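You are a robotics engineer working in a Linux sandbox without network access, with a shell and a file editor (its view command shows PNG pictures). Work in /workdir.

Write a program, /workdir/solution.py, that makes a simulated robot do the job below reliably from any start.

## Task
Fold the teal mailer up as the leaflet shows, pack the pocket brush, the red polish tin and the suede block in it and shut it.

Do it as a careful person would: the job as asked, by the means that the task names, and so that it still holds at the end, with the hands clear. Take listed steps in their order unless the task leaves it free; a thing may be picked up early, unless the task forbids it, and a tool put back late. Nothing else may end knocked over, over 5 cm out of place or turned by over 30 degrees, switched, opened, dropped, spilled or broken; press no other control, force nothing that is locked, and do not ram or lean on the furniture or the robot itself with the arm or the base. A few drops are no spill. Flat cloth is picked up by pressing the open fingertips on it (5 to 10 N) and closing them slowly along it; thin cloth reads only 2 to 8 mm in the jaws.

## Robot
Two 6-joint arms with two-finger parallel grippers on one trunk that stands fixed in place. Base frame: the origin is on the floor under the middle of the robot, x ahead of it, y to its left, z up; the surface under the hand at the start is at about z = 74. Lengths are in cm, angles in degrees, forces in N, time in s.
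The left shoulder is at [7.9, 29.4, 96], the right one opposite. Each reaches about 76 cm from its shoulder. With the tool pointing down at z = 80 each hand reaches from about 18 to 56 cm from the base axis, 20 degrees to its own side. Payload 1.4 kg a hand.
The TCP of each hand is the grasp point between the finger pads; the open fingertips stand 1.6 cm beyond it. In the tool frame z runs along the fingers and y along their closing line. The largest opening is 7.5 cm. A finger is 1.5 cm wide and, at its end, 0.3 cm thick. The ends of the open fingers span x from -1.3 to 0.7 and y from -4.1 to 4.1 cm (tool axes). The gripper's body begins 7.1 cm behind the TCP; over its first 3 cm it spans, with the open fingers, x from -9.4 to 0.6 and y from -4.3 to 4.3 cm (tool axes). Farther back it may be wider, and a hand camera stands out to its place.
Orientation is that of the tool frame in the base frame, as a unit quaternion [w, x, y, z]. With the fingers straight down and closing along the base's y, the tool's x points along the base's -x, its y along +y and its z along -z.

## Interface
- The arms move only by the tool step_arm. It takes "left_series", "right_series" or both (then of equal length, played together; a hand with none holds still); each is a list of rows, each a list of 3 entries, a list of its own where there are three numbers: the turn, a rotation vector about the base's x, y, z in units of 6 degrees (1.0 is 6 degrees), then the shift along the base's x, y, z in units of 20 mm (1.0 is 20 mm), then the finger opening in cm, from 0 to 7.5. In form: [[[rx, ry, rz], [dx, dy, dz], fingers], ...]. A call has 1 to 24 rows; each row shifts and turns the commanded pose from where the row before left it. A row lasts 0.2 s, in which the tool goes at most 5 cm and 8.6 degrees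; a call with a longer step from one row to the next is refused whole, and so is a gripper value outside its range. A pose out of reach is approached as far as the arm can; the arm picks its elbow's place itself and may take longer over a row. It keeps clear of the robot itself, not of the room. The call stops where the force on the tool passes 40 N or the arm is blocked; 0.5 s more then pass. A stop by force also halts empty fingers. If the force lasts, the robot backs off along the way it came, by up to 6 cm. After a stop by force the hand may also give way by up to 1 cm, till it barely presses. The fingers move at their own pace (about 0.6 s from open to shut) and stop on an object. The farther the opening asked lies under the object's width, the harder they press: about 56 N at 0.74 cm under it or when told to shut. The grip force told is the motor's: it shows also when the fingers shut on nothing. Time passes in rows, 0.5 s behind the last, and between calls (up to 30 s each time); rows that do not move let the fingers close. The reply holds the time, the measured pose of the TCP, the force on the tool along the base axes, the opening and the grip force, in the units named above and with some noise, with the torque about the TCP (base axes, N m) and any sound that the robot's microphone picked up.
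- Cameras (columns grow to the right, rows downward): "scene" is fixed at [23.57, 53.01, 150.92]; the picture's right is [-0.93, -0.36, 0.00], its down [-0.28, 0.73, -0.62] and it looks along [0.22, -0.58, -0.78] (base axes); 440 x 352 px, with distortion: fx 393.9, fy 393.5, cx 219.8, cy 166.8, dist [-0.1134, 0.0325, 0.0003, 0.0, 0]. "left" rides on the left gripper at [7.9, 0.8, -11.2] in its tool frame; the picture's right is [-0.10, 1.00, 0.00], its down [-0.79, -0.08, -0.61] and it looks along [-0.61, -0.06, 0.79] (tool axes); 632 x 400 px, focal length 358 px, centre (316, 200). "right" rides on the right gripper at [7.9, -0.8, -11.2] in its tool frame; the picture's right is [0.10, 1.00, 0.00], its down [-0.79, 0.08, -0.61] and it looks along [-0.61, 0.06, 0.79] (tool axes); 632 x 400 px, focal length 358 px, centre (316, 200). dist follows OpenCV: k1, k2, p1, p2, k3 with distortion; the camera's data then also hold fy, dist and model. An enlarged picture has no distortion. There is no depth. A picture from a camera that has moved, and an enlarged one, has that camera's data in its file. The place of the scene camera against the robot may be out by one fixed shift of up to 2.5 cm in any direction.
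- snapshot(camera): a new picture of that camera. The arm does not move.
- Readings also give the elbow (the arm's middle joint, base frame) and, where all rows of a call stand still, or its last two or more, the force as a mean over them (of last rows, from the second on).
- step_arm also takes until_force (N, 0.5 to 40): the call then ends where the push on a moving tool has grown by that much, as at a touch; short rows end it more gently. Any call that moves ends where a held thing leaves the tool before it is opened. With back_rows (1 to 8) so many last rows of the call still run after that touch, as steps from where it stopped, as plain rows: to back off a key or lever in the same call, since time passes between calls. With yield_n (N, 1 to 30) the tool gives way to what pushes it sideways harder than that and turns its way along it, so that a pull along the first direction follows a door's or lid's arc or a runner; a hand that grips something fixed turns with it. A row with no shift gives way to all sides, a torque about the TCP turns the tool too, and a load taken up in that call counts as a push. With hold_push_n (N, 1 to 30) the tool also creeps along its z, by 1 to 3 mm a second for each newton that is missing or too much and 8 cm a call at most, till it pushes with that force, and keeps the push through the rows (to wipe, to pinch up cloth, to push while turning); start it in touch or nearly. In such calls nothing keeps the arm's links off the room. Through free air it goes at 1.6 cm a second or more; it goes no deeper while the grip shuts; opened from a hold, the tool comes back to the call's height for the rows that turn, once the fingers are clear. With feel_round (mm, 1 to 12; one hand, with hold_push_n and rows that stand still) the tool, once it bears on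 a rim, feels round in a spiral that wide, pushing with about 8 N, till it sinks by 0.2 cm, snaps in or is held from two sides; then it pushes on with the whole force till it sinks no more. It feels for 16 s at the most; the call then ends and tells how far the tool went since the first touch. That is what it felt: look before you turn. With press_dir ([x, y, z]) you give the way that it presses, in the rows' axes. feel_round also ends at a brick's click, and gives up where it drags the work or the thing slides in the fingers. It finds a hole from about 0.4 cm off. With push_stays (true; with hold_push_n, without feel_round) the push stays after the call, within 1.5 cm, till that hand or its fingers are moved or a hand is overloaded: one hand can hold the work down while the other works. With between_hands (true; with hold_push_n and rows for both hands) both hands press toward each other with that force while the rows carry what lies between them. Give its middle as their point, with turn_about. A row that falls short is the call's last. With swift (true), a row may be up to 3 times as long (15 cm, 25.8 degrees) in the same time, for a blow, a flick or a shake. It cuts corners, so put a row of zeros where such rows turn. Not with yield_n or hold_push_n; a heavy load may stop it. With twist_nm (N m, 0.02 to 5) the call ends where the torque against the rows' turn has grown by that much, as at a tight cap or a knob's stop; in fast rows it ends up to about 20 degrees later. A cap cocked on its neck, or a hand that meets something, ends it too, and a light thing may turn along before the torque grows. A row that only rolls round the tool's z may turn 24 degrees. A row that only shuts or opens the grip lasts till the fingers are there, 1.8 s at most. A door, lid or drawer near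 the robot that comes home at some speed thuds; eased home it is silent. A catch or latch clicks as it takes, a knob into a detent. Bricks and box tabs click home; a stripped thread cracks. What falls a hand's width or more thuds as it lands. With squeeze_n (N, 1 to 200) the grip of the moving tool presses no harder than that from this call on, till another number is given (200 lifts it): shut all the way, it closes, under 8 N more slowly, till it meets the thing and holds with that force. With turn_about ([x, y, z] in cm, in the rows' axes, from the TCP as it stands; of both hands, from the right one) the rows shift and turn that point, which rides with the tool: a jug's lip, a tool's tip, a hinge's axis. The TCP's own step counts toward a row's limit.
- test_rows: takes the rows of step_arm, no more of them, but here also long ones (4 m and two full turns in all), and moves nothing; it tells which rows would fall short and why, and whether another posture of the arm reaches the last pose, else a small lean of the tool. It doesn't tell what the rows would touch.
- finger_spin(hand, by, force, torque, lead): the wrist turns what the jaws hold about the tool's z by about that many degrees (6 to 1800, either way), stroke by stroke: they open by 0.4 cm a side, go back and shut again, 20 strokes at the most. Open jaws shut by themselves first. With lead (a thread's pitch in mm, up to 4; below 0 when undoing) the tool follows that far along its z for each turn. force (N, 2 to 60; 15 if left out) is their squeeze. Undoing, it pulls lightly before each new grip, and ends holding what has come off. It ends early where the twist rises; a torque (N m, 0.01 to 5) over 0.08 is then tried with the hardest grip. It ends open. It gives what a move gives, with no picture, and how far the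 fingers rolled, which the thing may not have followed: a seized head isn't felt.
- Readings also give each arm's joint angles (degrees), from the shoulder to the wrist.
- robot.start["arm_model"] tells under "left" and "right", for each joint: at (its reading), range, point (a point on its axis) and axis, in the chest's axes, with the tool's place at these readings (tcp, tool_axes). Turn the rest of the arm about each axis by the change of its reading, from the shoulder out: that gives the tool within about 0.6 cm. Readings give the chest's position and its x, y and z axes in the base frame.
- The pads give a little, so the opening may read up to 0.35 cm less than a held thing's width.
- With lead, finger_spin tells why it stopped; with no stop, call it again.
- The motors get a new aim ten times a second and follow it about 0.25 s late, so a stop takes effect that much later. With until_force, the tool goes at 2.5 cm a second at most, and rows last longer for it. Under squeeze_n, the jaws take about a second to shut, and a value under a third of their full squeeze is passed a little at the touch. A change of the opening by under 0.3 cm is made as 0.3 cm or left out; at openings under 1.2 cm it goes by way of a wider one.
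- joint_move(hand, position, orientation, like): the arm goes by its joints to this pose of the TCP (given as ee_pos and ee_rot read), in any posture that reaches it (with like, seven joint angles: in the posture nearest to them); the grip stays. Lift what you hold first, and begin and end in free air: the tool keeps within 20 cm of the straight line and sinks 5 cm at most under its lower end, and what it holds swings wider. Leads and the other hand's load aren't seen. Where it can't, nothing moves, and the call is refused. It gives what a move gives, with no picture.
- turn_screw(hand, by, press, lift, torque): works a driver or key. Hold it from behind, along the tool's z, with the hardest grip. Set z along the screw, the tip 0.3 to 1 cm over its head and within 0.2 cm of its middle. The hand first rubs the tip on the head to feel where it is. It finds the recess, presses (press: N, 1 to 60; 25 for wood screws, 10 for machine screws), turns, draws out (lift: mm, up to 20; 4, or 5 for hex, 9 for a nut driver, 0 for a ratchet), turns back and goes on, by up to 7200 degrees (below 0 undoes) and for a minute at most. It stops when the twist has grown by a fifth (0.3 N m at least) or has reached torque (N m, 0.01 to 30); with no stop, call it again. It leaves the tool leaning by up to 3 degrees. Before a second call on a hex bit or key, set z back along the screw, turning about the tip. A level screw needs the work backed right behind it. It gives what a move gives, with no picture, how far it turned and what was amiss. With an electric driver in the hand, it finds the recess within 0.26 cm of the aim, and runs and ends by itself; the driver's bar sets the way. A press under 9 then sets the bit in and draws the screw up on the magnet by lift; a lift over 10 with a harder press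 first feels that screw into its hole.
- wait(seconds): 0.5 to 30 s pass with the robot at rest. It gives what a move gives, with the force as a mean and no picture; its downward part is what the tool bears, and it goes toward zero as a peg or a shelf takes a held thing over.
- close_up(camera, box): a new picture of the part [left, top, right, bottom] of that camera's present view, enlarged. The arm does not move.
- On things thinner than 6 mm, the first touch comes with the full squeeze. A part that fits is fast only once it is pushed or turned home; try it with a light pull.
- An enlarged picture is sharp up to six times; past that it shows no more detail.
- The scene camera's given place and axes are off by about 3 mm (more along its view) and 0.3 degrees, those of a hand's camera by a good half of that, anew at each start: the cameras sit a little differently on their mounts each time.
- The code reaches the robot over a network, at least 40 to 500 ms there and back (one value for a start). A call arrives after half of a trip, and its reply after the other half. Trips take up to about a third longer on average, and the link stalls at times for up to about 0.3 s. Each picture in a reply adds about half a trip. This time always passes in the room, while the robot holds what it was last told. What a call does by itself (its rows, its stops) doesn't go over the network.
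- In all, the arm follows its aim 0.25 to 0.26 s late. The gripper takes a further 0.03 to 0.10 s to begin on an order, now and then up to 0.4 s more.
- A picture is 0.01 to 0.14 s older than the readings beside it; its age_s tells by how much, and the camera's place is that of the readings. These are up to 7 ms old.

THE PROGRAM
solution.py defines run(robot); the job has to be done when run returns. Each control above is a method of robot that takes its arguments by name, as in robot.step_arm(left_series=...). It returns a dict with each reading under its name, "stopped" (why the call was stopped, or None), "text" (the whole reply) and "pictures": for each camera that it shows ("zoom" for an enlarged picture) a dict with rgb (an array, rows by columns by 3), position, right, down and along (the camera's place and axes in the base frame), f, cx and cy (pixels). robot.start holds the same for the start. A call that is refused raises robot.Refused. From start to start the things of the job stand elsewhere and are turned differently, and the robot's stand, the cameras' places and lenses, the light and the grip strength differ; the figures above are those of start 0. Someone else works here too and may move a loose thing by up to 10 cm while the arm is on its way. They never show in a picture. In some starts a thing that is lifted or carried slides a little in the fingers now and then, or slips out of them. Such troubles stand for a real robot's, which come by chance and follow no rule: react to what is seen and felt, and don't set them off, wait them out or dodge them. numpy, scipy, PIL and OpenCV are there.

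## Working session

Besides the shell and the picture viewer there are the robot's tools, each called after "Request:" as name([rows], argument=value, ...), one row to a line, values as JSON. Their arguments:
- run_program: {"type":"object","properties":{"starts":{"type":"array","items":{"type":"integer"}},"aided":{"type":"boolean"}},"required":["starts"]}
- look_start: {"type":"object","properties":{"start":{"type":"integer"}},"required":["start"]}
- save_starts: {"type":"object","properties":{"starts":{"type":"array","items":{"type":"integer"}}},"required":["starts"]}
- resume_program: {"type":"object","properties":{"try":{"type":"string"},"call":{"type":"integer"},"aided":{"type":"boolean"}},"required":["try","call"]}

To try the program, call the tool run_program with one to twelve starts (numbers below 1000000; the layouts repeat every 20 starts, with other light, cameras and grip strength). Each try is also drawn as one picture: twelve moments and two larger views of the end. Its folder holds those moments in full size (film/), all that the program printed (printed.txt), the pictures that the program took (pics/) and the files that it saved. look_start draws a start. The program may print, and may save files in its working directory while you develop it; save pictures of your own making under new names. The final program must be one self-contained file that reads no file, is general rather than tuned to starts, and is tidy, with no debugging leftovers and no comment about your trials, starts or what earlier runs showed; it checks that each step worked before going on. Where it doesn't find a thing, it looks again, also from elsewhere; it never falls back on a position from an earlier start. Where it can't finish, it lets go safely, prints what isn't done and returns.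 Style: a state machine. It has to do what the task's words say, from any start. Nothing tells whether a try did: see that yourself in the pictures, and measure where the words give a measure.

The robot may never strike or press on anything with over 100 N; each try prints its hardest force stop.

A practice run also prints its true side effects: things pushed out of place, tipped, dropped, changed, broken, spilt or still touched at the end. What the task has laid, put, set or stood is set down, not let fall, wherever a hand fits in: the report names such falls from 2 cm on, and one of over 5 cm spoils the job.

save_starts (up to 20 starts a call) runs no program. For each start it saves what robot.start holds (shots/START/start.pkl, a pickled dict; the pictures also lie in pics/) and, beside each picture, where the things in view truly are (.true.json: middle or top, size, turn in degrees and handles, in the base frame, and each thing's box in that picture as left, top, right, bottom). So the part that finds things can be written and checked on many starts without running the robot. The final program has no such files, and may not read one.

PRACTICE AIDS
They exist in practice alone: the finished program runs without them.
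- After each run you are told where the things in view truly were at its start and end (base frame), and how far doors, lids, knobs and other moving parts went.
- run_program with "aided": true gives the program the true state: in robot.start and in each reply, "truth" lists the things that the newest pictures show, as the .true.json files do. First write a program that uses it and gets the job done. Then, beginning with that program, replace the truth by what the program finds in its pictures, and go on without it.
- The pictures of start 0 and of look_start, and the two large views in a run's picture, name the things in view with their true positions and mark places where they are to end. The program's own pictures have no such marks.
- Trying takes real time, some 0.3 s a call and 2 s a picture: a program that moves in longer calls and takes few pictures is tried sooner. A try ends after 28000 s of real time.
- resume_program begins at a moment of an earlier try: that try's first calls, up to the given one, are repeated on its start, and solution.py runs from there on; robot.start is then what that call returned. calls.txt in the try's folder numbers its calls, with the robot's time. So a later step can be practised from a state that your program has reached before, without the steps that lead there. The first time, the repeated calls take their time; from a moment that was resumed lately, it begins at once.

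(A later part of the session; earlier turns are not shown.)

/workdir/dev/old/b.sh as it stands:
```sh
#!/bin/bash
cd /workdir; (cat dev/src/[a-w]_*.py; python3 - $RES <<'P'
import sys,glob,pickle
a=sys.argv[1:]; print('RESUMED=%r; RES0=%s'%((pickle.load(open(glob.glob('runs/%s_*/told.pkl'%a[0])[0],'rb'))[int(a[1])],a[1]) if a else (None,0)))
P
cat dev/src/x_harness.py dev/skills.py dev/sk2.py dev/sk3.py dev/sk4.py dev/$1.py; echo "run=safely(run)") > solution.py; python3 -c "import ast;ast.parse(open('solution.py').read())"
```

```bash
cd /workdir && cat dev/src/k_job.py dev/src/j_close.py
```

```text
# ---------------------------------------------------------------- the state machine

class GiveUp(Exception):
    """A step has failed too often."""


def ears(side):
    return [part(side, 'back ear'), part(side, 'front ear')]


def side_wall(side):
    return [part(side, name) for name in SIDE_WALL]


class Job:
    """Each state checks its own step: while that is not done it works on it, else it names the next state."""

    STEPS = ('laying the blank ready', 'raising front and back wall', 'folding the ears', 'locking the side walls',
             'packing the things', 'folding wings and tuck flap', 'shutting the lid')

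    def __init__(self, robot):
        self.bench = Bench(robot)
        self.state, self.step, self.tries = self.find_mailer, 0, Counter()
        self.unsure = {}  # crease -> range that it may stand in, till it has been seen again
        self.wings_to_set, self.wing_aims = [RIGHT, LEFT], dict.fromkeys((LEFT, RIGHT), WING_SET)
        self.upset = False

    def run(self):
        while self.state:
            try:
                self.advance()
            except Setback as setback:
                print(f'Trying again: {setback}')
                self.upset = True

    def advance(self):
        if self.upset:
            self.recover()
        elif self.box_has_strayed() and self.may_try('fetch the box', 6):
            fetch_box(self.bench)
            self.check(self.bench.nearer_hand())
        else:
            self.state = self.state()

    def box_has_strayed(self):
        bench = self.bench
        return bench.locked and bench.mailer['lid'] < 25 and astray(bench.mailer) > 3.5

    def may_try(self, what, limit):
        self.tries[what] += 1
        return self.tries[what] <= limit

    def attempt(self, what, limit, unsure=None):
        if not self.may_try(what, limit):
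            raise GiveUp(f'could not {what}')
        self.unsure.update(unsure or {})

    def check(self, hand, bearings=(50,)):
        """Sees what has come of the last moves."""
        self.bench.look(hand, self.unsure, bearings)
        self.unsure = {}

    def recover(self):
        """Lets go of everything and looks at the mailer anew."""
        bench = self.bench
        self.attempt('recover', 25)
        for hand, hold in bench.holds.items():
            if hold.part == 'wing':
                self.unsure[part(hand.side, 'wing')] = 0, 120
        self.clear_hands()
        if bench.table:
            try:
                self.check(bench.nearer_hand(), (30, 80))
            except Setback:
                self.look_afresh()
        self.upset = False

    def look_afresh(self):
        """Looks from elsewhere, and takes no crease for granted that has been worked on."""
        bench = self.bench
        if self.step == 0:
            self.state = self.find_mailer
            return
        self.unsure = {name: (-60 if 'ear' in name else -15, 120) for name in CREASES
                       if name not in bench.locked and (bench.mailer[name] or name in self.unsure or name == 'lid')}
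        self.check(bench.other(bench.nearer_hand()), (10, 60))

    def clear_hands(self):
        bench = self.bench
        for hand in sorted(bench.hands.values(), key=bench.busy):
            with suppress(Setback):
                if hand in bench.loads:
                    put_down_load(bench, hand)
            bench.loads.pop(hand, None)
            with suppress(Setback):
                if hand in bench.holds:
                    bench.release(hand)
                elif hand.pose[0][2] < TABLE + 20:
                    bench.move(hand, Stop(opening=min(OPEN, max(hand.gap, 1.0)), push=NO_PUSH), squeeze_n=FULL_SQUEEZE)
                    bench.back_off(hand, 6, rise=1.0)
            with suppress(Setback):
                bench.home(hand)

    def note_locked(self, side):
        fixed = side_wall(side) + ears(side) + ['front', 'back']
        self.bench.locked.update(fixed)
        self.bench.expect(dict.fromkeys(fixed, 89.5))
        self.unsure = {name: limits for name, limits in self.unsure.items() if name not in fixed}

    # states

    def find_mailer(self):
        self.attempt('find the flat mailer', 3)
        survey(self.bench)
        return self.clear_way

    def clear_way(self):
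        bench = self.bench
        for thing in bench.things:
            if (not thing.pose or in_the_way(bench, thing)) and self.may_try(f'move the {thing.name} aside', 5):
                pictures = locate(bench, thing)
                if in_the_way(bench, thing):
                    put_aside(bench, thing, pictures)
                    locate(bench, thing)
                    self.check(bench.nearer_hand())
                return self.clear_way
        return self.loosen_creases if self.tries['calibrate'] else self.turn_blank

    def turn_blank(self):
        bench = self.bench
        if not lies_sideways(bench) and self.may_try('shove the blank', 10):
            shove_blank(bench)
            self.check(bench.nearer_hand())
            return self.turn_blank
        if self.may_try('calibrate', 3):
            calibrate_on_blank(bench, [])
        return self.clear_way

    def loosen_creases(self):
        bench, self.step = self.bench, 1
        mailer, front_hand = bench.mailer, bench.hands[-bench.lid_side]
        if lid_end_height(mailer) > 3:
            return self.raise_walls
        free_hands(bench)
        if not lies_sideways(bench, slack=2.5) and mailer['front'] < 15 and self.may_try('shove the blank', 14):
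            shove_blank(bench)
        elif mailer['front'] < 5:
            self.attempt('lift the front edge', 6, {'front': (0, 25)})
            loosen_front(bench)
        else:
            self.attempt('bend the back crease', 4, {'back': (0, 50), 'front': (0, 35)})
            loosen_back(bench)
        self.check(bench.other(front_hand) if bench.holds else front_hand, (20, 80))
        return self.loosen_creases

    def raise_walls(self):
        bench = self.bench
        lid_hand, front_hand = bench.hands[bench.lid_side], bench.hands[-bench.lid_side]
        if bench.mailer['back'] < 84 and self.may_try('raise the back wall', 3) or bench.mailer['back'] < 70:
            self.attempt('fold the back wall', 5, {'back': (10, 120), 'lid': (-10, 60),
                                                    **{part(side, 'back ear'): (-60, 10) for side in (LEFT, RIGHT)}})
            raise_back(bench)
            self.check(lid_hand, (20, 80))
        elif bench.mailer['front'] < 4:
            self.attempt('lift the front edge', 8, {'front': (0, 25)})
            loosen_front(bench)
            self.check(front_hand, (20, 80))
        elif bench.mailer['front'] < 38 or abs(wrapped(bench.mailer['heading'])) > 40:
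            self.attempt('raise the front wall', 4, {'front': (0, 95)})
            raise_front(bench)
            self.check(lid_hand, (20, 80))
        else:
            return self.fold_ears
        return self.raise_walls

    def fold_ears(self):
        bench, self.step = self.bench, 2
        for side, wall in itertools.product((-bench.lid_side, bench.lid_side), ('back', 'front')):
            ear = part(side, f'{wall} ear')
            if bench.mailer[part(side, 'outer')] < 30 and bench.mailer[ear] < 72 and self.tries[ear] < 4:
                hold_for(bench, side)
                self.tries[ear] += 1
                self.unsure.update({ear: (-50, 110)})
                fold_ear(bench, side, wall)
                self.check(bench.hands[side], (70,))
                return self.fold_ears
        return self.lock_side_walls

    def lock_side_walls(self):
        bench, self.step = self.bench, 3
        for side in (bench.lid_side, -bench.lid_side):
            outer = part(side, 'outer')
            if outer in bench.locked:
                continue
            if bench.mailer[outer] > 80 and not self.may_try(f'press the {outer} wall home', 2):
                self.note_locked(side)
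                continue
            rolled = bench.mailer[outer] > 30 and sum(bench.mailer[name] for name in side_wall(side)[1:]) > 45
            self.attempt(f'lock the {SIDE_NAME[side]} wall', 6)
            hold_for(bench, side)
            clicks = bench.body.clicks
            self.unsure.update({name: (0, 105) for name in side_wall(side)})
            if not bench.locked:
                right_back_wall(bench, side)
            (straddle_wall if rolled else roll_wall)(bench, side)
            lock_wall(bench, side)
            if bench.body.clicks > clicks:
                self.note_locked(side)
            self.check(bench.hands[side], (20, 80))
            return self.fold_ears
        return self.pack_things

    def pack_things(self):
        def lies_in_box(thing):
            return thing.pose and in_box(bench, thing.pose[0]) and thing.shows_in(pictures, bench.mailer)

        bench, self.step = self.bench, 4
        free_hands(bench)
        pictures = inspect_box(bench)
        bench.packed += [thing for thing in bench.things if thing not in bench.packed
                         and lies_in_box(thing) and self.tries[f'straighten the {thing.name}'] >= 3]
        thing = next((thing for thing in bench.things if thing not in bench.packed), None)
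        if not thing:
            return self.fold_flaps
        self.attempt(f'pack the {thing.name}', 8)
        if lies_in_box(thing):
            self.tries[f'straighten the {thing.name}'] += 1
            if side_reach(bench, thing) > WING_ROOM:
                shift_inward(bench, thing)
                return self.pack_things
        else:
            pictures = locate(bench, thing)
        grasp = packing_grasp(bench, thing, thing.pose)
        if grasp:
            pack(bench, thing, grasp, pictures)
        else:
            put_aside(bench, thing, pictures)
        return self.pack_things

    def hold_lid(self, hand):
        if not self.bench.holds_by(hand, 'wing'):
            self.unsure.update({part(hand.side, 'wing'): (0, 120), 'lid': (-5, 30)})
            hold_wing(self.bench, hand)
            del self.unsure[part(hand.side, 'wing')]

    def fold_flaps(self):
        bench, self.step = self.bench, 5
        holder, worker = bench.hands[RIGHT], bench.hands[LEFT]
        if bench.mailer[part(LEFT, 'wing')] < 78 and self.may_try('fold the left wing', 4):
            self.hold_lid(holder)
            self.unsure.update({part(LEFT, 'wing'): (0, 120)})
            pinch_wing(bench, worker)
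            bench.release(worker)
        elif bench.mailer[part(RIGHT, 'wing')] < 78 and self.may_try('fold the right wing', 3):
            self.hold_lid(holder)
        elif bench.mailer['tuck'] < 48 and self.may_try('fold the tuck flap', 4):
            self.hold_lid(holder)
            self.unsure.update({'tuck': (0, 100)})
            fold_tuck(bench, worker)
        elif bench.holds:
            self.unsure.update({part(RIGHT, 'wing'): (0, 120), 'lid': (-5, 30)})
            free_hands(bench)
        else:
            return self.shut
        self.check(worker, (25, 80))
        return self.fold_flaps

    def set_wings(self):
        """Each wing is best seen from across the box; what it missed by is made up for in the next nudge."""
        bench = self.bench
        side = self.wings_to_set[0]
        wing = part(side, 'wing')
        self.unsure = {wing: (70, 120), **self.unsure}
        self.check(bench.hands[-side], (25, 60))
        miss = bench.mailer[wing] - WING_SET
        if miss > 3.5 and self.may_try(f'spread the {wing}', 5):
            self.wing_aims[side] -= min(miss, 5) * (self.tries[f'spread the {wing}'] > 1)
            spread_wing(bench, bench.hands[side], self.wing_aims[side])
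        elif miss < -9 and bench.mailer['lid'] < 25 and self.may_try(f'pinch the {wing} again', 2):
            self.unsure.update({wing: (0, 120), 'lid': (-5, 30)})
            hold_wall(bench, bench.hands[-side])
            pinch_wing(bench, bench.hands[side])
            free_hands(bench)
            self.wings_to_set = [side, -side]
        else:
            self.wings_to_set.pop(0)
            return self.shut
        return self.set_wings

    def shut(self):
        bench, self.step = self.bench, 6
        if bench.mailer['lid'] > 86:
            self.clear_hands()
            return None
        if self.wings_to_set and bench.mailer['lid'] < 45:
            return self.set_wings
        self.attempt('shut the lid', 4, {'lid': (0, 95), 'tuck': (30, 120)})
        self.wings_to_set = [RIGHT, LEFT]
        hand = bench.hands[LEFT if bench.mailer['y'] > -3 else RIGHT]
        bench.home(bench.other(hand))
        felt = shut_lid(bench, hand)
        self.check(hand, (15, 85))
        bench.expect({'lid': min(felt, bench.mailer['lid'])})
        return self.shut


def run(robot):
    job = Job(robot)
    try:
        job.run()
        print('The mailer is folded, packed and shut.')
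    except GiveUp as reason:
        job.clear_hands()
        print(f'Stopped: {reason}. Not done: {", ".join(Job.STEPS[job.step:])}.')


# ---------------------------------------------------------------- wings, tuck flap and lid

LID, WING_CREASE, WING = 9.39, 7.25, 4.37
WING_SET = 95  # a wing that leans in this much passes both the side wall and the things in the box


def lid_axes(mailer):
    """A point of the lid's crease, the direction up the lid and the direction in which it shuts."""
    slope = mailer['back'] - 90 + mailer['lid']
    return (vec(4.85 + 5.19 * cos(mailer['back']), 0, CARD / 2 + 5.19 * sin(mailer['back'])),
            vec(-sin(slope), 0, cos(slope)), vec(-cos(slope), 0, -sin(slope)))


def pinch_wing(bench, hand):
    """Pushes the wing round with one finger, the other behind the lid, and pinches it flat; it stays pinched."""
    (crease, up, inward), out, gap = lid_axes(bench.mailer), hand.side * Y, 3.3
    R = pointing(-out * sin(52) - up * cos(52), up)
    # The push is low on the lid and far out on the wing, so that the wing's crease gives before the lid's.
    arc = Arc(crease + 4.2 * up + WING_CREASE * out + (0.4 - gap / 2) * inward, out, inward,
              ramp([0, 28, 55, 90], [3.3, 3.75, 3.25, 2.6]), R, 0.0)
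    pinch, wing = crease + 5 * up + 4.7 * out, part(hand.side, 'wing')

    def slip_off(bench, hand):
        bench.go(hand, Stop(push=NO_PUSH), *(Stop(pinch + 0.4 * width * inward, opening=width)
                                             for width in (1.3, 2.5, 3.7, 5, 6.2, 6.2)), squeeze_n=FULL_SQUEEZE)
        bench.go(hand, Stop(pinch + 2.5 * inward + 9 * out + 3 * Z))
        bench.expect({wing: 92})

    bench.fly(hand, arc.place(-40) + 6 * out + 2 * Z, R, gap)
    bench.go(hand, Stop(arc.place(-40)))
    hand.finger = np.sign(R[:, 1] @ inward) * gap / 2
    bench.go(hand, *arc.stops(-40, 90, ramp([-20, 10, 30, 90], [0, 8, 8, 5]), step=13), pace=1)
    bench.go(hand, Stop(pinch + 0.25 * out + (gap / 2 - 0.5) * inward, push=1.25 * arc.outward(215)), pace=0.8)
    hand.finger = 0.0
    bench.take_hold(hand, 'wing', slip_off)
    bench.go(hand, *(Stop(pinch + (width / 2 - 0.3) * inward, None, width, NO_PUSH) for width in (2.6, 1.9, 1.2)),
             Stop(pinch, opening=0), PAUSE, PAUSE, PAUSE, squeeze_n=12)
    if hand.gap < 0.3:
        raise Setback(f'the {wing} is not between the fingers')
    bench.expect({wing: 172})


def spread_wing(bench, hand, angle):
    """Pushes a wing that leans in too far back to the angle, where its crease's friction then holds it."""
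    (crease, up, inward), out = lid_axes(bench.mailer), hand.side * Y
    R = pointing(-inward * sin(50) - up * cos(50), out)
    end = crease + 5.4 * up + 3 * inward + (WING_CREASE + WING * cos(angle) - 0.68) * out
    bench.fly(hand, end - 2 * out - 6 * R[:, 2], R, 0)
    bench.go(hand, Stop(end - 2 * out))
    bench.go(hand, Stop(end - 0.3 * out), Stop(end), PAUSE, PAUSE, Stop(end - 1.5 * out), pace=0.35)
    bench.go(hand, Stop(end - 2 * out - 7 * R[:, 2]))
    bench.expect({part(hand.side, 'wing'): WING_SET})


def hold_wing(bench, hand):
    """Holds lid and box by the wing on the hand's side, pinched flat."""
    other = bench.other(hand)
    hold_wall(bench, other)
    pinch_wing(bench, hand)
    bench.release(other)
    bench.go(hand, PAUSE, Stop(push=-6 * Z), PAUSE, squeeze_n=20)
    bench.look(other, {'lid': (-5, 25)})


def fold_tuck(bench, hand):
    """Folds the tuck flap so far that it stays short of square: its spring then keeps the lid shut."""
    (crease, up, inward), out = lid_axes(bench.mailer), hand.side * Y
    arc = Arc(crease + LID * up + 2.5 * out, up, inward, 3.6, pointing(-out * sin(52) - Z * cos(52), -Z), 0.5)
    bench.fly(hand, arc.place(-27) + 7 * out + 2 * Z, arc.R, 0)
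    bench.go(hand, Stop(arc.place(-27)))
    bench.sweep(hand, arc, (-20, -2, 16, 34, 52, 70, 88, 104, 120), ramp([-10, 15], [0, 12]), gain=0.7, most=18)
    bench.go(hand, *arc.stops(120, 40, step=20), Stop(arc.place(25) + 7 * out + 4 * Z))
    bench.expect({'tuck': 66})


def shut_lid(bench, hand):
    """Steers the tuck flap in behind the front wall and presses the lid down; returns the lid's angle as felt."""
    def straddle(on_lid, on_flap, push=NO_PUSH):
        fingers = np.cross(Y, unit(on_lid - on_flap))
        fingers *= -np.sign(fingers[2])
        return Stop((on_lid + on_flap) / 2, pointing(fingers * cos(20) - hand.side * Y * sin(20), hand.side * Y),
                    min(OPEN, np.linalg.norm(on_lid - on_flap)), push)

    def steering(lid, tuck, slack=0.0, down=5.4):
        """One fingertip behind the lid and one before the flap hold both at these angles."""
        crease, up, inward = lid_axes(bench.mailer.but({'lid': lid}))
        reach, rise = np.interp(lid, [25, 55], [2.4, 3.0]), np.interp(lid, [15, 60], [13, 38])
        on_flap = crease + LID * up + reach * (up * cos(tuck) + inward * sin(tuck)) + vec(0.15, 0, -0.15)
        across = vec(cos(rise), 0, sin(rise))
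        gap = slack - (0.25 + reach * sin(tuck)) / (across @ inward)
        return straddle(on_flap + gap * across, on_flap, down * vec(np.interp(lid, [25, 55], [0, 0.13]), 0, -1))

    def pressing(lid, push, rise=-8, distance=6.5):
        crease, up, inward = lid_axes(bench.mailer.but({'lid': lid}))
        on_lid = crease + distance * up - 0.25 * inward
        return straddle(on_lid, on_lid - 5 * vec(cos(rise), 0, sin(rise)), push)

    lid, tuck = bench.mailer['lid'], bench.mailer['tuck']
    if lid < 70:
        place, R, opening, _ = steering(lid, tuck, 1.3, 0)
        bench.fly(hand, place + 5 * Z, R, opening)
        bench.go(hand, Stop(place + 0.5 * Z))
        upright = min(lid, 0)
        bench.go(hand, steering((lid + upright) / 2 + 2, (tuck + 116) / 2, 1.3, 2), steering(upright + 6, 116, 0.4), PAUSE,
                 *(steering(angle, np.interp(angle, [20, 62], [116, 119.5])) for angle in np.linspace(upright + 15, 62, 6)),
                 PAUSE, pace=0.7)
        bench.go(hand, steering(70, 116.5), PAUSE, pace=0.5)
        bench.go(hand, pressing(73, -2 * Z, 5, 6), PAUSE, PAUSE)
    else:
        bench.fly(hand, pressing(73, NO_PUSH).place + 5 * Z, *pressing(73, NO_PUSH)[1:3])
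    bench.go(hand, pressing(73, -2 * Z))
    bench.go(hand, *(stop for angle in (80, 86, 91) for stop in (pressing(angle, -2 * Z), PAUSE)), pace=0.5)
    bench.go(hand, Stop(push=-7 * Z), PAUSE, PAUSE)
    reached = 91 - np.degrees(max(0, hand.pose[0][2] - hand.goal[0][2]) / 6.5)
    bench.go(hand, Stop(push=NO_PUSH), Stop(vec(-3, 0, 12)), pace=0.7)
    bench.expect({'lid': reached, 'tuck': 179 - reached, part(LEFT, 'wing'): 90, part(RIGHT, 'wing'): 90})
    return reached
```

```bash
cd /workdir && cat dev/src/i_pack.py; cat dev/src/z_dev.py | head -130
```

```text
# ---------------------------------------------------------------- handling the things

GRIP_HEIGHT, GRIP_SQUEEZE = 0.85, 20
PACKING_LEAN = 38  # takes the fingers over the front wall and keeps the gripper off the upright lid
WORK_AREAS = ((0, 58, 28), (37, 55, 35))  # from x, to x, half width
# Room that a grasp must have and should have to card, things, stand, table and what stands behind it.
LEAST_ROOMS, GOOD_ROOMS = np.array([-0.7, 0.7, 1.0, 0.4, -3.0]), np.array([1.5, 1.8, 2.5, 0.4, 2.0])

# held is the pose that the thing will have in the hand's frame.
Grasp = namedtuple('Grasp', 'cost hand place R lean width opening held')


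def way_out(R):
    return unit(Z - R[:, 2])


def awkwardness(bench, hand, place, R, opening, obstacles):
    """How hard it is for the hand to come down to this pose; infinite where it cannot."""
    angles = [hand.joints_for(place + distance * way_out(R), R) for distance in (0, 3, 8)]
    if any(q is None or joint_room(q) < 1 for q in angles):
        return np.inf
    rooms = np.min([bench.rooms(hand, q, opening, obstacles)[1:] for q in angles], axis=0)
    lack = np.maximum(0, GOOD_ROOMS - rooms) * [1, 2, 1, 1, 0.5]
    return lack @ lack + max(0, 1 - min(map(joint_room, angles)) / 15) if (rooms > LEAST_ROOMS).all() else np.inf


def grasps(bench, thing, pose, leans, skews=(0,), rolls=(0,), lengthwise=False):
    """The ways to grip the thing at this pose, the best first."""
    sides = range(0, 360, 20) if thing.round else range(0, 360, 90 if lengthwise and thing.size[0] < 6.5 else 180)
    found, obstacles, boxed = [], bench.surroundings(thing), in_box(bench, pose[0])
    place = pose[0] + (GRIP_HEIGHT - thing.size[2] / 2) * Z
    for hand, side, skew, lean, roll in itertools.product(bench.hands.values(), sides, (0,) if thing.round else skews,
                                                          leans, rolls):
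        out, width = pose[1] @ level(side), thing.size[0 if side % 180 else 1]
        square = slanted(out, lean, out)
        R = turn(skew * Z) @ turn(roll * out) @ square
        for spare in (1.8, 1.1) if boxed else (2.8, 1.6):
            opening = min(OPEN, width + spare + abs(skew) / 30)
            grip = place + max(0, lowest_corner(R, opening) + 0.25 - GRIP_HEIGHT) * Z
            if boxed and not all(in_box(bench, grip + way * (opening / 2 + 0.7) * R[:, 1]) for way in (1, -1)):
                continue
            cost = (awkwardness(bench, hand, grip, R, opening, obstacles) + abs(skew) / 15 + abs(roll) / 6
                    + abs(lean - leans[0]) / 25 + 1.5 / (opening - width))
            if cost < np.inf:
                held = square.T @ (pose[0] - grip), square.T @ pose[1]
                found.append(Grasp(cost, hand, grip, R, lean, width, opening, held))
    return sorted(found, key=lambda grasp: grasp.cost)


def packing_grasp(bench, thing, pose):
    leans, boxed = (PACKING_LEAN, PACKING_LEAN - 3, PACKING_LEAN + 3), in_box(bench, pose[0])
    options = grasps(bench, thing, pose, leans, *(((0,), (0, -10, 10)) if boxed else ((0, -12, 12),)))
    return options[0] if options and options[0].cost < (14 if boxed else 4) else None


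def in_box(bench, place):
    return (abs(bench.mailer.own(place)[:2]) < [4.9, 7.9]).all() and bench.mailer['front'] > 45


def locate(bench, thing):
    """Looks for the thing where it was, then round about there, then all over the table; returns a close picture."""
    def view(distance):
        hands = sorted(bench.hands.values(), key=lambda hand: -hand.side * thing.pose[0][1])
        views = (bench.views(hand, thing.pose[0], distance, (10, 50, 90), (10, 25, 35)) for hand in hands)
        return list(itertools.islice(itertools.chain.from_iterable(views), 1))

    for _ in range(3):
        pictures = view(27) if thing.pose else []
        pose = thing.find(pictures, bench.table)
        if pose and np.linalg.norm(pose[0] - thing.pose[0]) < 5:
            thing.pose = pose
            return pictures
        pose = pose or thing.pose and thing.find(view(42), bench.table)
        thing.pose = pose or thing.find(search_table(bench), bench.table)
        if not thing.pose:
            break
    raise Setback(f'the {thing.name} is not in sight')


def pick_up(bench, thing, grasp, pictures):
    """Grips the thing, which the pictures show, and lifts it a little."""
    hand, out = grasp.hand, way_out(grasp.R)
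    hand.finger = 0.0
    bench.travel(hand, grasp.place + 8 * out, grasp.R, grasp.opening)
    judges = [thing.judge(picture, bench.mailer) for picture in [bench.picture(hand)] + pictures]
    score, seen = thing.fitted(judges[:1], thing.pose, (X, Y), Z)
    elsewhere = score > max(0.3, 2.2 * judges[0](thing.pose)) and np.linalg.norm(seen[0] - thing.pose[0]) > 1.5
    if score < -0.1 or elsewhere:
        raise Setback(f'the {thing.name} has been moved')
    place = grasp.place + thing.fitted(judges, thing.pose, (X, Y), Z)[1][0] - thing.pose[0]
    bench.move(hand, Stop(place + 3 * out))
    bench.move(hand, Stop(place), pace=1)
    bench.move(hand, Stop(opening=0), *[PAUSE] * 5, squeeze_n=GRIP_SQUEEZE)
    bench.loads[hand] = thing, grasp.held
    if not 1.2 < hand.gap < grasp.width + 0.35:
        let_go(bench, hand)
        raise Setback(f'the fingers missed the {thing.name}')
    bench.move(hand, Stop(place + Z), Stop(place + 4.5 * out), pace=1.2)


def resting(thing, held, R, spot):
    """The hand's place at which the thing in it rests on the spot."""
    points = thing.points(held) @ R.T
    return spot - [*points[:, :2].mean(axis=0), points[:, 2].min()]


def let_go(bench, hand, spare=1.6):
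    """Opens the fingers by so much and draws them up from the thing."""
    (thing, held), (place, R) = bench.loads.pop(hand), hand.pose
    x, y, _ = place + R @ held[0]
    thing.pose = thing.lying(x, y, bearing(R @ held[1] @ X))
    bench.move(hand, Stop(opening=min(OPEN, hand.gap + spare), push=NO_PUSH), PAUSE, PAUSE, squeeze_n=FULL_SQUEEZE)
    bench.move(hand, Stop(hand.goal[0] + 2 * Z), pace=1)


def blank_way(bench):
    """Points of the table that the mailer covers or has yet to be shoved across."""
    if bench.mailer['back'] > 45:
        return bench.mailer.points()
    way = on_the_way(bench.mailer, steps_to(bench.mailer, sideways_goal(bench)), 10)
    return np.vstack([mailer.points()[::2] for mailer in way])


def in_work_area(points):
    return any(((points[:, 0] > near) & (points[:, 0] < far) & (abs(points[:, 1]) < half)).any()
               for near, far, half in WORK_AREAS)


def in_the_way(bench, thing):
    if lies_sideways(bench):
        return in_work_area(thing.points())
    return cdist(thing.points(), blank_way(bench)).min() < 3.5


def parking(bench, thing, grasp):
    """The hand's pose for setting the thing down out of the way and handy for packing, or None."""
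    obstacles, taken, options = bench.surroundings(thing), cKDTree(blank_way(bench)), []
    for x, y, angle in itertools.product(range(24, 64, 3), range(-49, 50, 3), range(90, 271, 30)):
        R = slanted(level(angle), grasp.lean, level(angle))
        place = resting(thing, grasp.held, R, vec(x, y, TABLE))
        pose = place + R @ grasp.held[0], R @ grasp.held[1]
        near = np.linalg.norm(pose[0] - thing.pose[0]) + abs(angle - 180) / 6
        options.append((near + 100 * in_work_area((thing.points(pose) - pose[0]) * 1.3 + pose[0]), place, R, pose))
    for _, place, R, pose in sorted(options, key=lambda option: option[0]):
        points = thing.points(pose)
        if (bench.table.margin(points) > 3 and bench.table.room(points) > 5 and taken.query(points)[0].min() > 5
                and room_between(np.pad(points, ((0, 0), (0, 1))), obstacles[2]) > 4
                and awkwardness(bench, grasp.hand, place, R, grasp.opening, obstacles) < 0.4
                and packing_grasp(bench, thing, pose)):
            return place, R
    return None


def set_down(bench, hand, place, R):
    bench.travel(hand, place + 4.5 * way_out(R), R, 0)
    bench.move(hand, Stop(place + Z), Stop(place - 0.1 * Z), pace=1)
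    let_go(bench, hand)
    bench.move(hand, Stop(place + 8 * way_out(R)))


def drag(bench, thing, goal):
    """Slides the thing toward the goal, with the fingertips pressing on its top."""
    step = (goal - thing.pose[0]) * [1, 1, 0]
    step *= min(1, 12 / np.linalg.norm(step))
    top, obstacles = thing.pose[0] + (thing.size[2] / 2 + 0.3) * Z + 0.6 * unit(step), bench.surroundings(thing)
    options = [(hand, slanted(level(angle), lean, level(angle))) for hand in bench.hands.values()
               for angle in range(0, 360, 20) for lean in (20, 38, 49)]
    costs = [sum(awkwardness(bench, hand, place, R, 0, obstacles) for place in (top, top + step)) for hand, R in options]
    if min(costs) == np.inf:
        raise Setback(f'the {thing.name} is out of reach')
    hand, R = options[np.argmin(costs)]
    hand.finger = 0.0
    bench.travel(hand, top + 8 * way_out(R), R, 0)
    bench.move(hand, Stop(top + Z))
    bench.move(hand, Stop(top, push=-6 * Z), Stop(top + step, push=2 * unit(step) - 6 * Z), Stop(push=NO_PUSH),
               Stop(top + step + 8 * way_out(R)), pace=1)
    thing.pose = thing.pose[0] + step, thing.pose[1]


def put_aside(bench, thing, pictures):
    """Moves the thing to where it is out of the way and can be gripped for packing."""
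    options = grasps(bench, thing, thing.pose, (20, 5, 32, 40, 46), (0, -20, 20), (0, -10, 10),
                     lengthwise=not in_box(bench, thing.pose[0]))
    for hand in dict.fromkeys(grasp.hand for grasp in options):
        grasp = next(grasp for grasp in options if grasp.hand is hand)
        spot = parking(bench, thing, grasp)
        if spot:
            pick_up(bench, thing, grasp, pictures)
            set_down(bench, hand, *spot)
            return
    if in_box(bench, thing.pose[0]):
        drag(bench, thing, bench.mailer.at(vec(0.5, 0.6 * bench.mailer.own(thing.pose[0])[1], 0)))
    else:
        drag(bench, thing, vec(40, 38 if thing.pose[0][1] > 0 else -38, TABLE))


# ---------------------------------------------------------------- packing

# Where the things lie in the box, side by side, so that wings and tuck flap find room along the walls.
SLOTS = {'pocket brush': 4.7, 'red polish tin': -0.1, 'suede block': -4.6}
FINGER_ROOM, WIDEST, WING_ROOM = 0.6, 6.8, 7.0
COMING_DOWN, STAYING = 0.5, 1.1  # toward the back wall, which lines a long thing up


def side_reach(bench, thing):
    """How far from the middle of the box the thing reaches toward a side wall."""
    return abs(bench.mailer.own(thing.points())[:, 1]).max()


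def views_into_box(bench):
    """A picture from each side; each hand's calibration is shifted so that both see the box at one place."""
    pictures, places = [], []
    for hand in bench.hands.values():
        bench.home(bench.other(hand))
        for picture in itertools.islice(bench.views(hand, bench.mailer.at(2 * Z), 31, (70, 40), (0, 10, 20)), 1):
            if bench.follow([picture], {}):
                pictures.append(picture)
                places.append(bench.mailer.place)
    if not pictures or np.linalg.norm(places[0] - places[-1]) > 1.8:
        raise Setback('the box has been moved')
    for picture, place in zip(pictures, places):
        picture.camera.hand.errors[6:9] += np.mean(places, axis=0) - place
        picture.develop()
    bench.follow(pictures, {})
    return pictures


def inspect_box(bench):
    """Notes which things lie well in the box, and returns the pictures; what lies under another thing stays noted."""
    pictures = views_into_box(bench)
    bench.packed = [thing for thing in bench.packed if any(
        np.linalg.norm(other.pose[0] - thing.pose[0] - 1.8 * Z) < 1.6 for other in bench.things if other.pose)]
    for thing in bench.things:
        if thing in bench.packed or not thing.pose or np.linalg.norm(thing.pose[0] - bench.mailer.place) > 20:
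            continue
        judges = [thing.judge(picture, bench.mailer, bench.mailer.at(Z)) for picture in pictures]
        guesses = [thing.lying(*bench.mailer.at(vec(a, b, 0))[:2], bench.mailer['heading'] + angle, CARD)
                   for a in (-2, 0.4, 2.8) for b in np.arange(-6, 6.1, 1.2) for angle in range(0, 180, 30)]
        guess = max([thing.pose] + guesses, key=lambda pose: sum(judge(pose) for judge in judges))
        score, pose = thing.fitted(judges, guess, (X, Y), Z)
        if score > 0.3 * len(judges):
            thing.pose, depths = pose, bench.mailer.own(thing.points(pose))[:, 0]
            if side_reach(bench, thing) < WING_ROOM and -4.5 < depths.min() and depths.max() < 5.3:
                bench.packed.append(thing)
    return pictures


def slot(bench, thing):
    """Where in the box the thing comes down and where it stays: beside the others if there is room, else on them."""
    wanted, half = SLOTS[thing.name], thing.size[1] / 2
    spans = [bench.mailer.own(other.points())[:, 1] for other in bench.packed]
    free = [(b, min([2.0] + [max(span.min() - b, b - span.max()) - half for span in spans]))
            for b in np.arange(half - WIDEST, WIDEST - half + 0.01, 0.1)]
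    free = [(b, room) for b, room in free if room > FINGER_ROOM]
    if not free:
        base = max(bench.packed, key=lambda other: other.size[1])
        on_top = vec(COMING_DOWN, np.clip(bench.mailer.own(base.pose[0])[1], -3.5, 3.5), CARD + base.size[2])
        return on_top, on_top
    b = min(free, key=lambda entry: abs(entry[0] - wanted) - 1.5 * min(entry[1], 1.2))[0]
    staying = wanted if abs(b - wanted) < 1.6 else np.clip(b, half - 6.1, 6.1 - half)
    return vec(COMING_DOWN, b, CARD), vec(STAYING, staying, CARD)


def pack(bench, thing, grasp, pictures):
    hand, watcher = grasp.hand, bench.other(grasp.hand)
    down, end = slot(bench, thing)
    upright = slanted(-X, grasp.lean, -X)
    roll = np.sign(down[1]) * np.interp(abs(down[1]) + thing.size[1] / 2, [4.8, WIDEST], [0, 15])
    R, over = turn(roll * X) @ upright, vec(-1.2, down[1], 6.6)
    end = end - thing.size[2] / 2 * sin(roll) * Y
    came_from_box = in_box(bench, thing.pose[0])
    pick_up(bench, thing, grasp, pictures)
    if came_from_box:
        bench.move(hand, Stop(hand.goal[0] + 2.5 * Z))
    else:
        bench.fly(hand, resting(thing, grasp.held, upright, vec(-2, 17 * hand.side, 4.5)), upright, 0)
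    bench.look(watcher, bearings=(90,))
    if not came_from_box:
        bench.go(hand, Stop(resting(thing, grasp.held, upright, vec(-2, 12 * hand.side, 6.8)), upright))
    bench.go(hand, Stop(resting(thing, grasp.held, R, over), R))

    views = [bench.picture(watcher), bench.picture(hand)]
    if not bench.follow(views[:1], {}):
        raise Setback('the box is not seen under the hand')
    place, axes = hand.pose
    carried = place + axes @ grasp.held[0], axes @ grasp.held[1]
    score, seen = thing.fitted([thing.judge(view, bench.mailer, carried[0]) for view in views], carried,
                               (axes[:, 0], axes[:, 2]), axes[:, 1])
    held = (axes.T @ (seen[0] - place), axes.T @ seen[1]) if score > 0.5 else grasp.held
    bench.loads[hand] = thing, held
    if np.linalg.norm(held[0] - grasp.held[0]) > 1.3 or np.linalg.norm(turn_between(held[1], grasp.held[1])) > 22:
        raise Setback(f'the {thing.name} has slid in the fingers')

    def at(spot):
        return resting(thing, held, R, spot)

    bench.go(hand, Stop(at(vec(*down[:2], 6.2))), Stop(at(down + 0.7 * Z)), Stop(at(end + 0.6 * Z)), pace=0.8)
    bench.settle(hand)
    bench.move(hand, Stop(hand.goal[0] - 0.7 * Z), pace=0.8)
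    let_go(bench, hand, spare=0.9)
    thing.pose = thing.pose[0] + end[2] * Z, thing.pose[1]
    bench.go(hand, Stop(at(end + vec(-0.3, 0, 6))), Stop(at(end + vec(-4, 0, 9))))


def shift_inward(bench, thing):
    """Wedges the fingertips down between a side wall and the thing, and pushes that in so that the wing finds room."""
    def at(b, z):
        return vec(max(a, -0.5), b * hand.side, z)

    a, across, _ = bench.mailer.own(thing.pose[0])
    hand = bench.hands[LEFT if across > 0 else RIGHT]
    backer, R = bench.other(hand), turn(14 * hand.side * X) @ slanted(-X, PACKING_LEAN, -X)
    bench.fly(backer, at(-13, 6), leaning(0, 45 * backer.side, -X), 0)
    bench.take_hold(backer, 'outside', lift_off)
    bench.go(backer, Stop(at(-8.9, 1.8)), Stop(at(-8.6, 1.8)), pace=1)
    bench.fly(hand, at(6, 4) + 6 * way_out(R), R, 0)
    bench.go(hand, Stop(at(6.3, 4.5)), Stop(at(7.4, 3.2)), Stop(at(7.4, 1.0)), PAUSE, pace=0.7)
    bench.go(hand, Stop(at(6.1, 1.0)), PAUSE, Stop(at(6.6, 1.2)), Stop(at(6.4, 4)), Stop(at(6, 4) + 6 * way_out(R)),
             pace=0.7)
    free_hands(bench)


def put_down_load(bench, hand):
    """Sets down what the hand carries, clear of the box, or notes where it lost it."""
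    thing, held = bench.loads[hand]
    place, R = hand.goal
    if hand.gap < 1.2:
        let_go(bench, hand)
        return
    if np.linalg.norm(place - bench.mailer.place) < 16:
        bench.move(hand, Stop(place + max(0, TABLE + 8.5 - place[2]) * Z))
    thing.pose = place + R @ held[0], R @ held[1]
    lean = np.degrees(np.arccos(-R[2, 2]))
    spot = parking(bench, thing, Grasp(0, hand, place, R, lean, hand.gap, min(OPEN, hand.gap + 1.6), held))
    set_down(bench, hand, *(spot or (resting(thing, held, R, vec(*thing.pose[0][:2], TABLE)), R)))


# ======== development harness (not part of the final program)
import sys, time, pickle, io, zlib, base64, types, traceback
np.set_printoptions(precision=1, suppress=True, linewidth=200)
_G = globals(); _LOG = open('log.txt', 'w'); _TR = open('trace.txt', 'w'); _SPY = [None]; _JOB = [None]
def log(*a):
    s = ' '.join(map(str, a)); n = _SPY[0].n if _SPY[0] else 0
    for f in (_LOG, _TR): f.write(f'{n} {s}\n'); f.flush()
def trace(s): _TR.write(f'{_SPY[0].n}   {s}\n'); _TR.flush()
def print(*a): log('PRINT', *a)
TRUE_NAME = {'front': 'front wall', 'back': 'back wall', 'lid': 'lid', 'tuck': 'tuck flap'}
for _s in (1, -1):
    for _a, _b in (('outer', 'outer wall'), ('top', 'wall top'), ('inner', 'inner wall'), ('front ear',) * 2, ('back ear',) * 2, ('wing', 'lid wing')):
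        TRUE_NAME[part(_s, _a)] = part(_s, _b)
def short(n): return ''.join(w[0] for w in n.split()).upper()
def tidy(v): return str(np.round(v, 1)).replace('  ', ' ').replace('[ ', '[').replace('. ', ' ').replace('.]', ']').replace('  ', ' ').replace('-0 ', '0 ')
class Spy:
    def __init__(s, robot):
        s.robot = robot; s.start = robot.start; s.Refused = robot.Refused; s.T = {}; s.n = RES0; s.time = 0; s.seen = {}; s.upd(robot.start)
    def upd(s, r):
        for t in r.get('truth', []): s.T[t['name']] = t
        s.now = {t['name'] for t in r.get('truth', [])}; s.time = r.get('time', s.time)
        odd = {k: r[k] for k in r if not k.startswith(('left_', 'right_', 'chest', 'time', 'truth', 'text', 'pictures', 'stopped', 'left joints', 'right joints', 'arm_model')) and 'so far' not in k}
        if odd and not r.get('pictures'): log('NOTE', str(odd)[:200])
        if r.get('stopped'): log('STOP', r['stopped'])
    def __getattr__(s, k):
        def f(**kw):
            s.n += 1; r = getattr(s.robot, k)(**kw); s.upd(r); return r
        return f
    def mailer(s):
        m = s.T.get('teal mailer')
        return m and {'x': m['centre'][0], 'y': m['centre'][1], 'heading': m['yaw'] + 90, **{k: s.T['teal mailer ' + v]['now'] for k, v in TRUE_NAME.items() if 'teal mailer ' + v in s.now}}
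    def changes(s):
        t = s.mailer(); o = []
        if not t: return ''
        m = s.T['teal mailer']; p = np.array([*m['centre'], t['heading'], m['tilt']], float); p[2] -= 74
        if (abs(p - s.seen.get('M', 0)) > [.15, .15, .15, 1.2, 1.2]).any(): s.seen['M'] = p; o.append('M' + tidy(p))
        for k in CREASES:
            if k in t and abs(t[k] - s.seen.get(k, 0)) > 1.5: s.seen[k] = t[k]; o.append('%s=%.0f' % (short(k), t[k]))
        for n, u in s.T.items():
            if not n.startswith('teal') and 'centre' in u:
                p = np.array([*u['centre'], u['yaw'] + 90, u.get('tilt', 0)], float)
                if (abs(p - s.seen.get(n, 0)) > [.2, .2, .15, 3, 3]).any(): s.seen[n] = p; o.append(n.split()[-1] + tidy(p))
        return ' '.join(o)
class _P(pickle.Pickler):
    def persistent_id(s, o):
        if isinstance(o, Spy): return ('spy',)
        if isinstance(o, (type, types.FunctionType)) and _G.get(o.__name__) is o and not o.__module__.startswith(('numpy', 'scipy', 'collections')): return ('g', o.__name__)
        if isinstance(o, types.FunctionType) and '<locals>' in o.__qualname__:
            return ('fn', o.__qualname__, dict(zip(o.__code__.co_freevars, [c.cell_contents for c in o.__closure__ or ()])))
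class _U(pickle.Unpickler):
    def persistent_load(s, p):
        if p[0] == 'spy': return _SPY[0]
        if p[0] == 'g': return _G[p[1]]
        outer, _, inner = p[1].split('.'); code = next(c for c in _ORIG.get(outer, _G[outer]).__code__.co_consts if getattr(c, 'co_name', 0) == inner)
        return types.FunctionType(code, _G, inner, None, tuple(types.CellType(p[2][n]) for n in code.co_freevars))
_ORIG = {}
def dumps(o): b = io.BytesIO(); _P(b, 4).dump(o); return zlib.compress(b.getvalue(), 1)
def loads(b): return _U(io.BytesIO(zlib.decompress(b))).load()
def hook(owner, name):
    def deco(f):
        orig = owner[name] if isinstance(owner, dict) else getattr(owner, name)
        def g(*a, **k): return f(orig, *a, **k)
        g.__name__ = name; g.__qualname__ = name
        if isinstance(owner, dict): _ORIG[name] = orig; owner[name] = g
        else: setattr(owner, name, g)
    return deco
def caller():
    f = sys._getframe(2)
    while f.f_code.co_name in ('g', '_', 'move', 'go', 'play', 'fly', 'travel', 'sweep', 'home', 'views', 'release', 'back_off', 'look', 'check'): last = f.f_code.co_name; f = f.f_back
    return f'{f.f_code.co_name}:{f.f_lineno - f.f_code.co_firstlineno}' + ('' if last in ('go', 'move', 'g') else '/' + last)
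@hook(Body, 'play')
def _(orig, self, ways, **kw):
    try: return orig(self, ways, **kw)
    finally:
        m = _JOB[0].bench.mailer; M = m.axes if m else np.eye(3)
        trace(caller() + ''.join(' |%s e%s F%s g%.1f' % (h.name[0], tidy((h.pose[0] - h.goal[0]) @ M), tidy(np.round(h.felt @ M)), h.gap) for h in ways) + ' | ' + _SPY[0].changes())
@hook(Bench, 'picture')
def _(orig, self, hand):
    p = orig(self, hand); p.n = _K[0]; _K[0] += 1; return p
_K = [0]
@hook(Body, 'anchor')
def _(orig, self, h):
    q, (p, R) = h.q, h.reading; orig(self, h); log(' anchor', h.name, h.adrift, tidy(h.reading[0] - p), tidy(turn_between(R, h.reading[1])))
def light(ps): return [(p.n, p.camera, p.q, p.gap, p.other_arm) for p in ps]
_SEEN = open('seen.pkl', 'wb')
def record(*a): pickle.dump(dumps(a), _SEEN); _SEEN.flush()
@hook(Bench, 'follow')
def _(orig, self, pictures, ranges):
    before = self.mailer; t0 = time.process_time(); ok = orig(self, pictures, ranges); t = _SPY[0].mailer(); m = self.mailer
    record('follow', _SPY[0].n, light(pictures), before.values, ranges, self.locked, m.values, t)
    o = ' '.join('%s=%.0f' % (short(k), m[k]) + ('(%.0f)' % t[k] if t and k in t else '') for k in CREASES if k in ranges or t and k in t and abs(t[k] - m[k]) > 4)
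    d = ' d' + tidy([m['x'] - t['x'], m['y'] - t['y'], wrapped(m['heading'] - t['heading'])]) if t else ''
    log(' saw' if ok else ' MISS', caller(), tidy([m['x'], m['y'], m['heading']]) + d, o, 'm%.0f/%.2f' % match(pictures, m), '%.1fs' % (time.process_time() - t0)); return ok
def things_line(bench):
    o = []
    for t in bench.things:
        u = next((v for n, v in _SPY[0].T.items() if n.split()[-1] == t.name.split()[-1]), None)
        if not t.pose: o.append(t.name.split()[-1] + '?'); continue
        p = np.r_[t.pose[0][:2], bearing(t.pose[1][:, 0])]
        o.append(t.name.split()[-1] + tidy(p) + ('*' if t in bench.packed else '') + ('d' + tidy([*(p[:2] - u['centre'][:2]), 0 if t.round else (p[2] - u['yaw']) % 180 - 90]) if u else ''))
    return ' '.join(o)
for _n in ('locate', 'inspect_box', 'calibrate_on_blank'):
    @hook(_G, _n)
    def _(orig, bench, *a, _n=_n):
        try: return orig(bench, *a)
        finally: log(' ' + _n, things_line(bench), *([tidy(h.errors[:6]) for h in bench.hands.values()] if _n[0] == 'c' else []))
@hook(_G, 'pick_up')
def _(orig, bench, thing, g, *a):
    log(' pick', thing.name, g.hand.name, 'cost %.1f lean %.0f out %.0f open %.1f' % (g.cost, g.lean, bearing(g.R[:, 0]), g.opening)); return orig(bench, thing, g, *a)
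def run(robot):
    spy = _SPY[0] = Spy(robot); job = _JOB[0] = loads(base64.b64decode(RESUMED)) if RESUMED else Job(spy); points = open('points.pkl', 'wb')
    if RESUMED: exec(AFTER_RESUME, _G, {'job': job, 'bench': job.bench})
    try:
        while job.state:
            try:
                pickle.dump((spy.n, dumps(job)), points); points.flush(); log('STATE', job.state.__name__, 't=%.0f' % spy.time, 'upset' * job.upset)
                if job.state.__name__ == STOP_AT or spy.n > MAX_CALLS: return
                job.advance()
            except Setback as setback:
                log('SETBACK', setback, [f.name for f in traceback.extract_tb(sys.exc_info()[2]) if f.name not in ('g', '_')][1:]); job.upset = True
                if job.tries['recover'] >= MAX_RECOVER: return
        log('DONE', 't=%.0f' % spy.time, spy.mailer() and {short(k): round(v) for k, v in spy.mailer().items()})
    except GiveUp as reason:
        log('GIVEUP', reason); job.clear_hands()
    except Exception:
        log('CRASH', traceback.format_exc()[-900:])
```

```bash
cd /workdir && cat dev/sum.sh dev/tr.sh dev/x.sh dev/b.sh; dev/tr.sh 089_start37 294 312 200
```

```text
#!/bin/bash
for d in /workdir/runs/$1*; do echo "== $(basename $d) leant:$(grep -c leant $d/log.txt)"; grep -E "SETBACK|GIVEUP|CRASH|DONE|MISS" $d/log.txt | sed "s/; the commanded pose is now the measured one//;s/'//g" | cut -c1-170 | head -${2:-7}; done
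#!/bin/bash
# dev/tr.sh run from to [width]
d=/workdir/runs/$1; [ -d $d ] || d=$(ls -d $d* | head -1)
awk -v a=$2 -v b=$3 '$1>=a && $1<=b' $d/trace.txt | grep -vE "(/fly|/check|/look|/home|/views|/travel) \|.*\| $" | sed 's/\/sweep//;s/   / /' | cut -c1-${4:-140}
#!/bin/bash
# dev/x.sh "run call" file : build with the experiment in file run after the resume
RES="$1" AFTER="exec(base64.b64decode('$(base64 -w0 $2)').decode(),{**globals(),'job':job,'bench':bench})" /workdir/dev/b.sh
#!/bin/bash
# [RES="067 123"] [STOP=state] [REC=n] [MAXC=n] [AFTER="python"] dev/b.sh   -> solution.py with harness;  dev/b.sh final -> plain
cd /workdir
if [ "$1" = final ]; then cat dev/src/[a-w]_*.py > solution.py; else
(cat dev/src/[a-w]_*.py dev/src/z_dev.py; python3 - $RES <<'P'
import sys,glob,pickle,base64,os
a=sys.argv[1:]; R=None; n=0
if a:
    f=open(glob.glob(('runs/%s/points.pkl' if '_' in a[0] else 'runs/%s_*/points.pkl')%a[0])[0],'rb')
    while 1:
        n,b=pickle.load(f)
        if n==int(a[1]): break
    R=base64.b64encode(b)
E=os.environ.get
print('RESUMED=%r; RES0=%d; STOP_AT=%r; MAX_RECOVER=%s; MAX_CALLS=%s; AFTER_RESUME=%r'%(R,n,E('STOP'),E('REC',6),E('MAXC',1500),E('AFTER','')))
P
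) > solution.py; fi; python3 -c "import ast;ast.parse(open('solution.py').read())"
294  saw fold_ears:9/check [43.5 -0.1 360.5] d[0.5 0.5 -0.5] RFE=83(87) m56/0.95 0.3s
294 STATE fold_ears t=624 
294 STATE lock_side_walls t=624 
296 right_back_wall:4 |r e[0 -0.2 -0.3] F[-1 -1 1] g0.0 | M[43.1 -0.5 0.1 1 0 ] B=81
297 roll_wall:12/fly |r e[-0.2 -0.2 0 ] F[-1 0 -0] g0.0 | L=-1
298 roll_wall:13 |r e[0 -0.2 0.1] F[0 3 -2] g0.0 | 
299 roll_wall:14 |l e[0.4 0.1 -0.1] F[0 0 1] g0.1 | M[43 -0.3 0.6 0 4 ] F=86 LO=2
300 roll_wall:15 |r e[-0.1 -0.3 -0.2] F[0 2 -0] g0.0 | M[43 -0.1 0.6 1 4 ] RO=4 RT=2 RI=2
301 roll_wall:16 |l e[0.2 0.3 0.1] F[0 -1 -16] g0.1 | M[43 0 0.1 1 0 ] F=90 RO=7 RT=4 RI=4
302 tilt_front:1 |l e[0.1 0.3 0 ] F[0 -1 -13] g0.1 | F=78
303 roll_wall:19 |r e[0 0.5 0.7] F[0 2 0] g0.0 | RO=21 RT=11 RI=10
304 roll_wall:30 |r e[0 0.2 0.2] F[0 2 -1] g0.0 | RO=38 RT=6 RI=5
305 roll_wall:30 |r e[-0.1 0.2 0 ] F[0 1 -1] g0.0 | RO=68
306 roll_wall:30 |r e[-0.2 0 -0.2] F[0 2 -1] g0.0 | RO=87 RFE=88
307 tilt_front:1 |l e[0.2 0.4 0.1] F[0 -1 -13] g0.1 | F=90 RT=4
308 roll_wall:39 |r e[-0.1 -0.2 0.1] F[0 1 -1] g7.5 | RO=74
309 roll_wall:42 |r e[-0.7 -0.7 -0.8] F[0 0 -2] g7.5 | RO=90 RT=76 RI=82
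310 roll_wall:46 |r e[-0.4 0.1 -0.3] F[0 0 -0] g6.0 | RO=88 RT=73 RI=78
311 lock_wall:6 |r e[0 0.4 -0.1] F[-1 -1 2] g1.9 | RI=94
312 lock_wall:10 |r e[0 0 -0.1] F[-1 0 2] g0.6 | RT=71 RI=109
```

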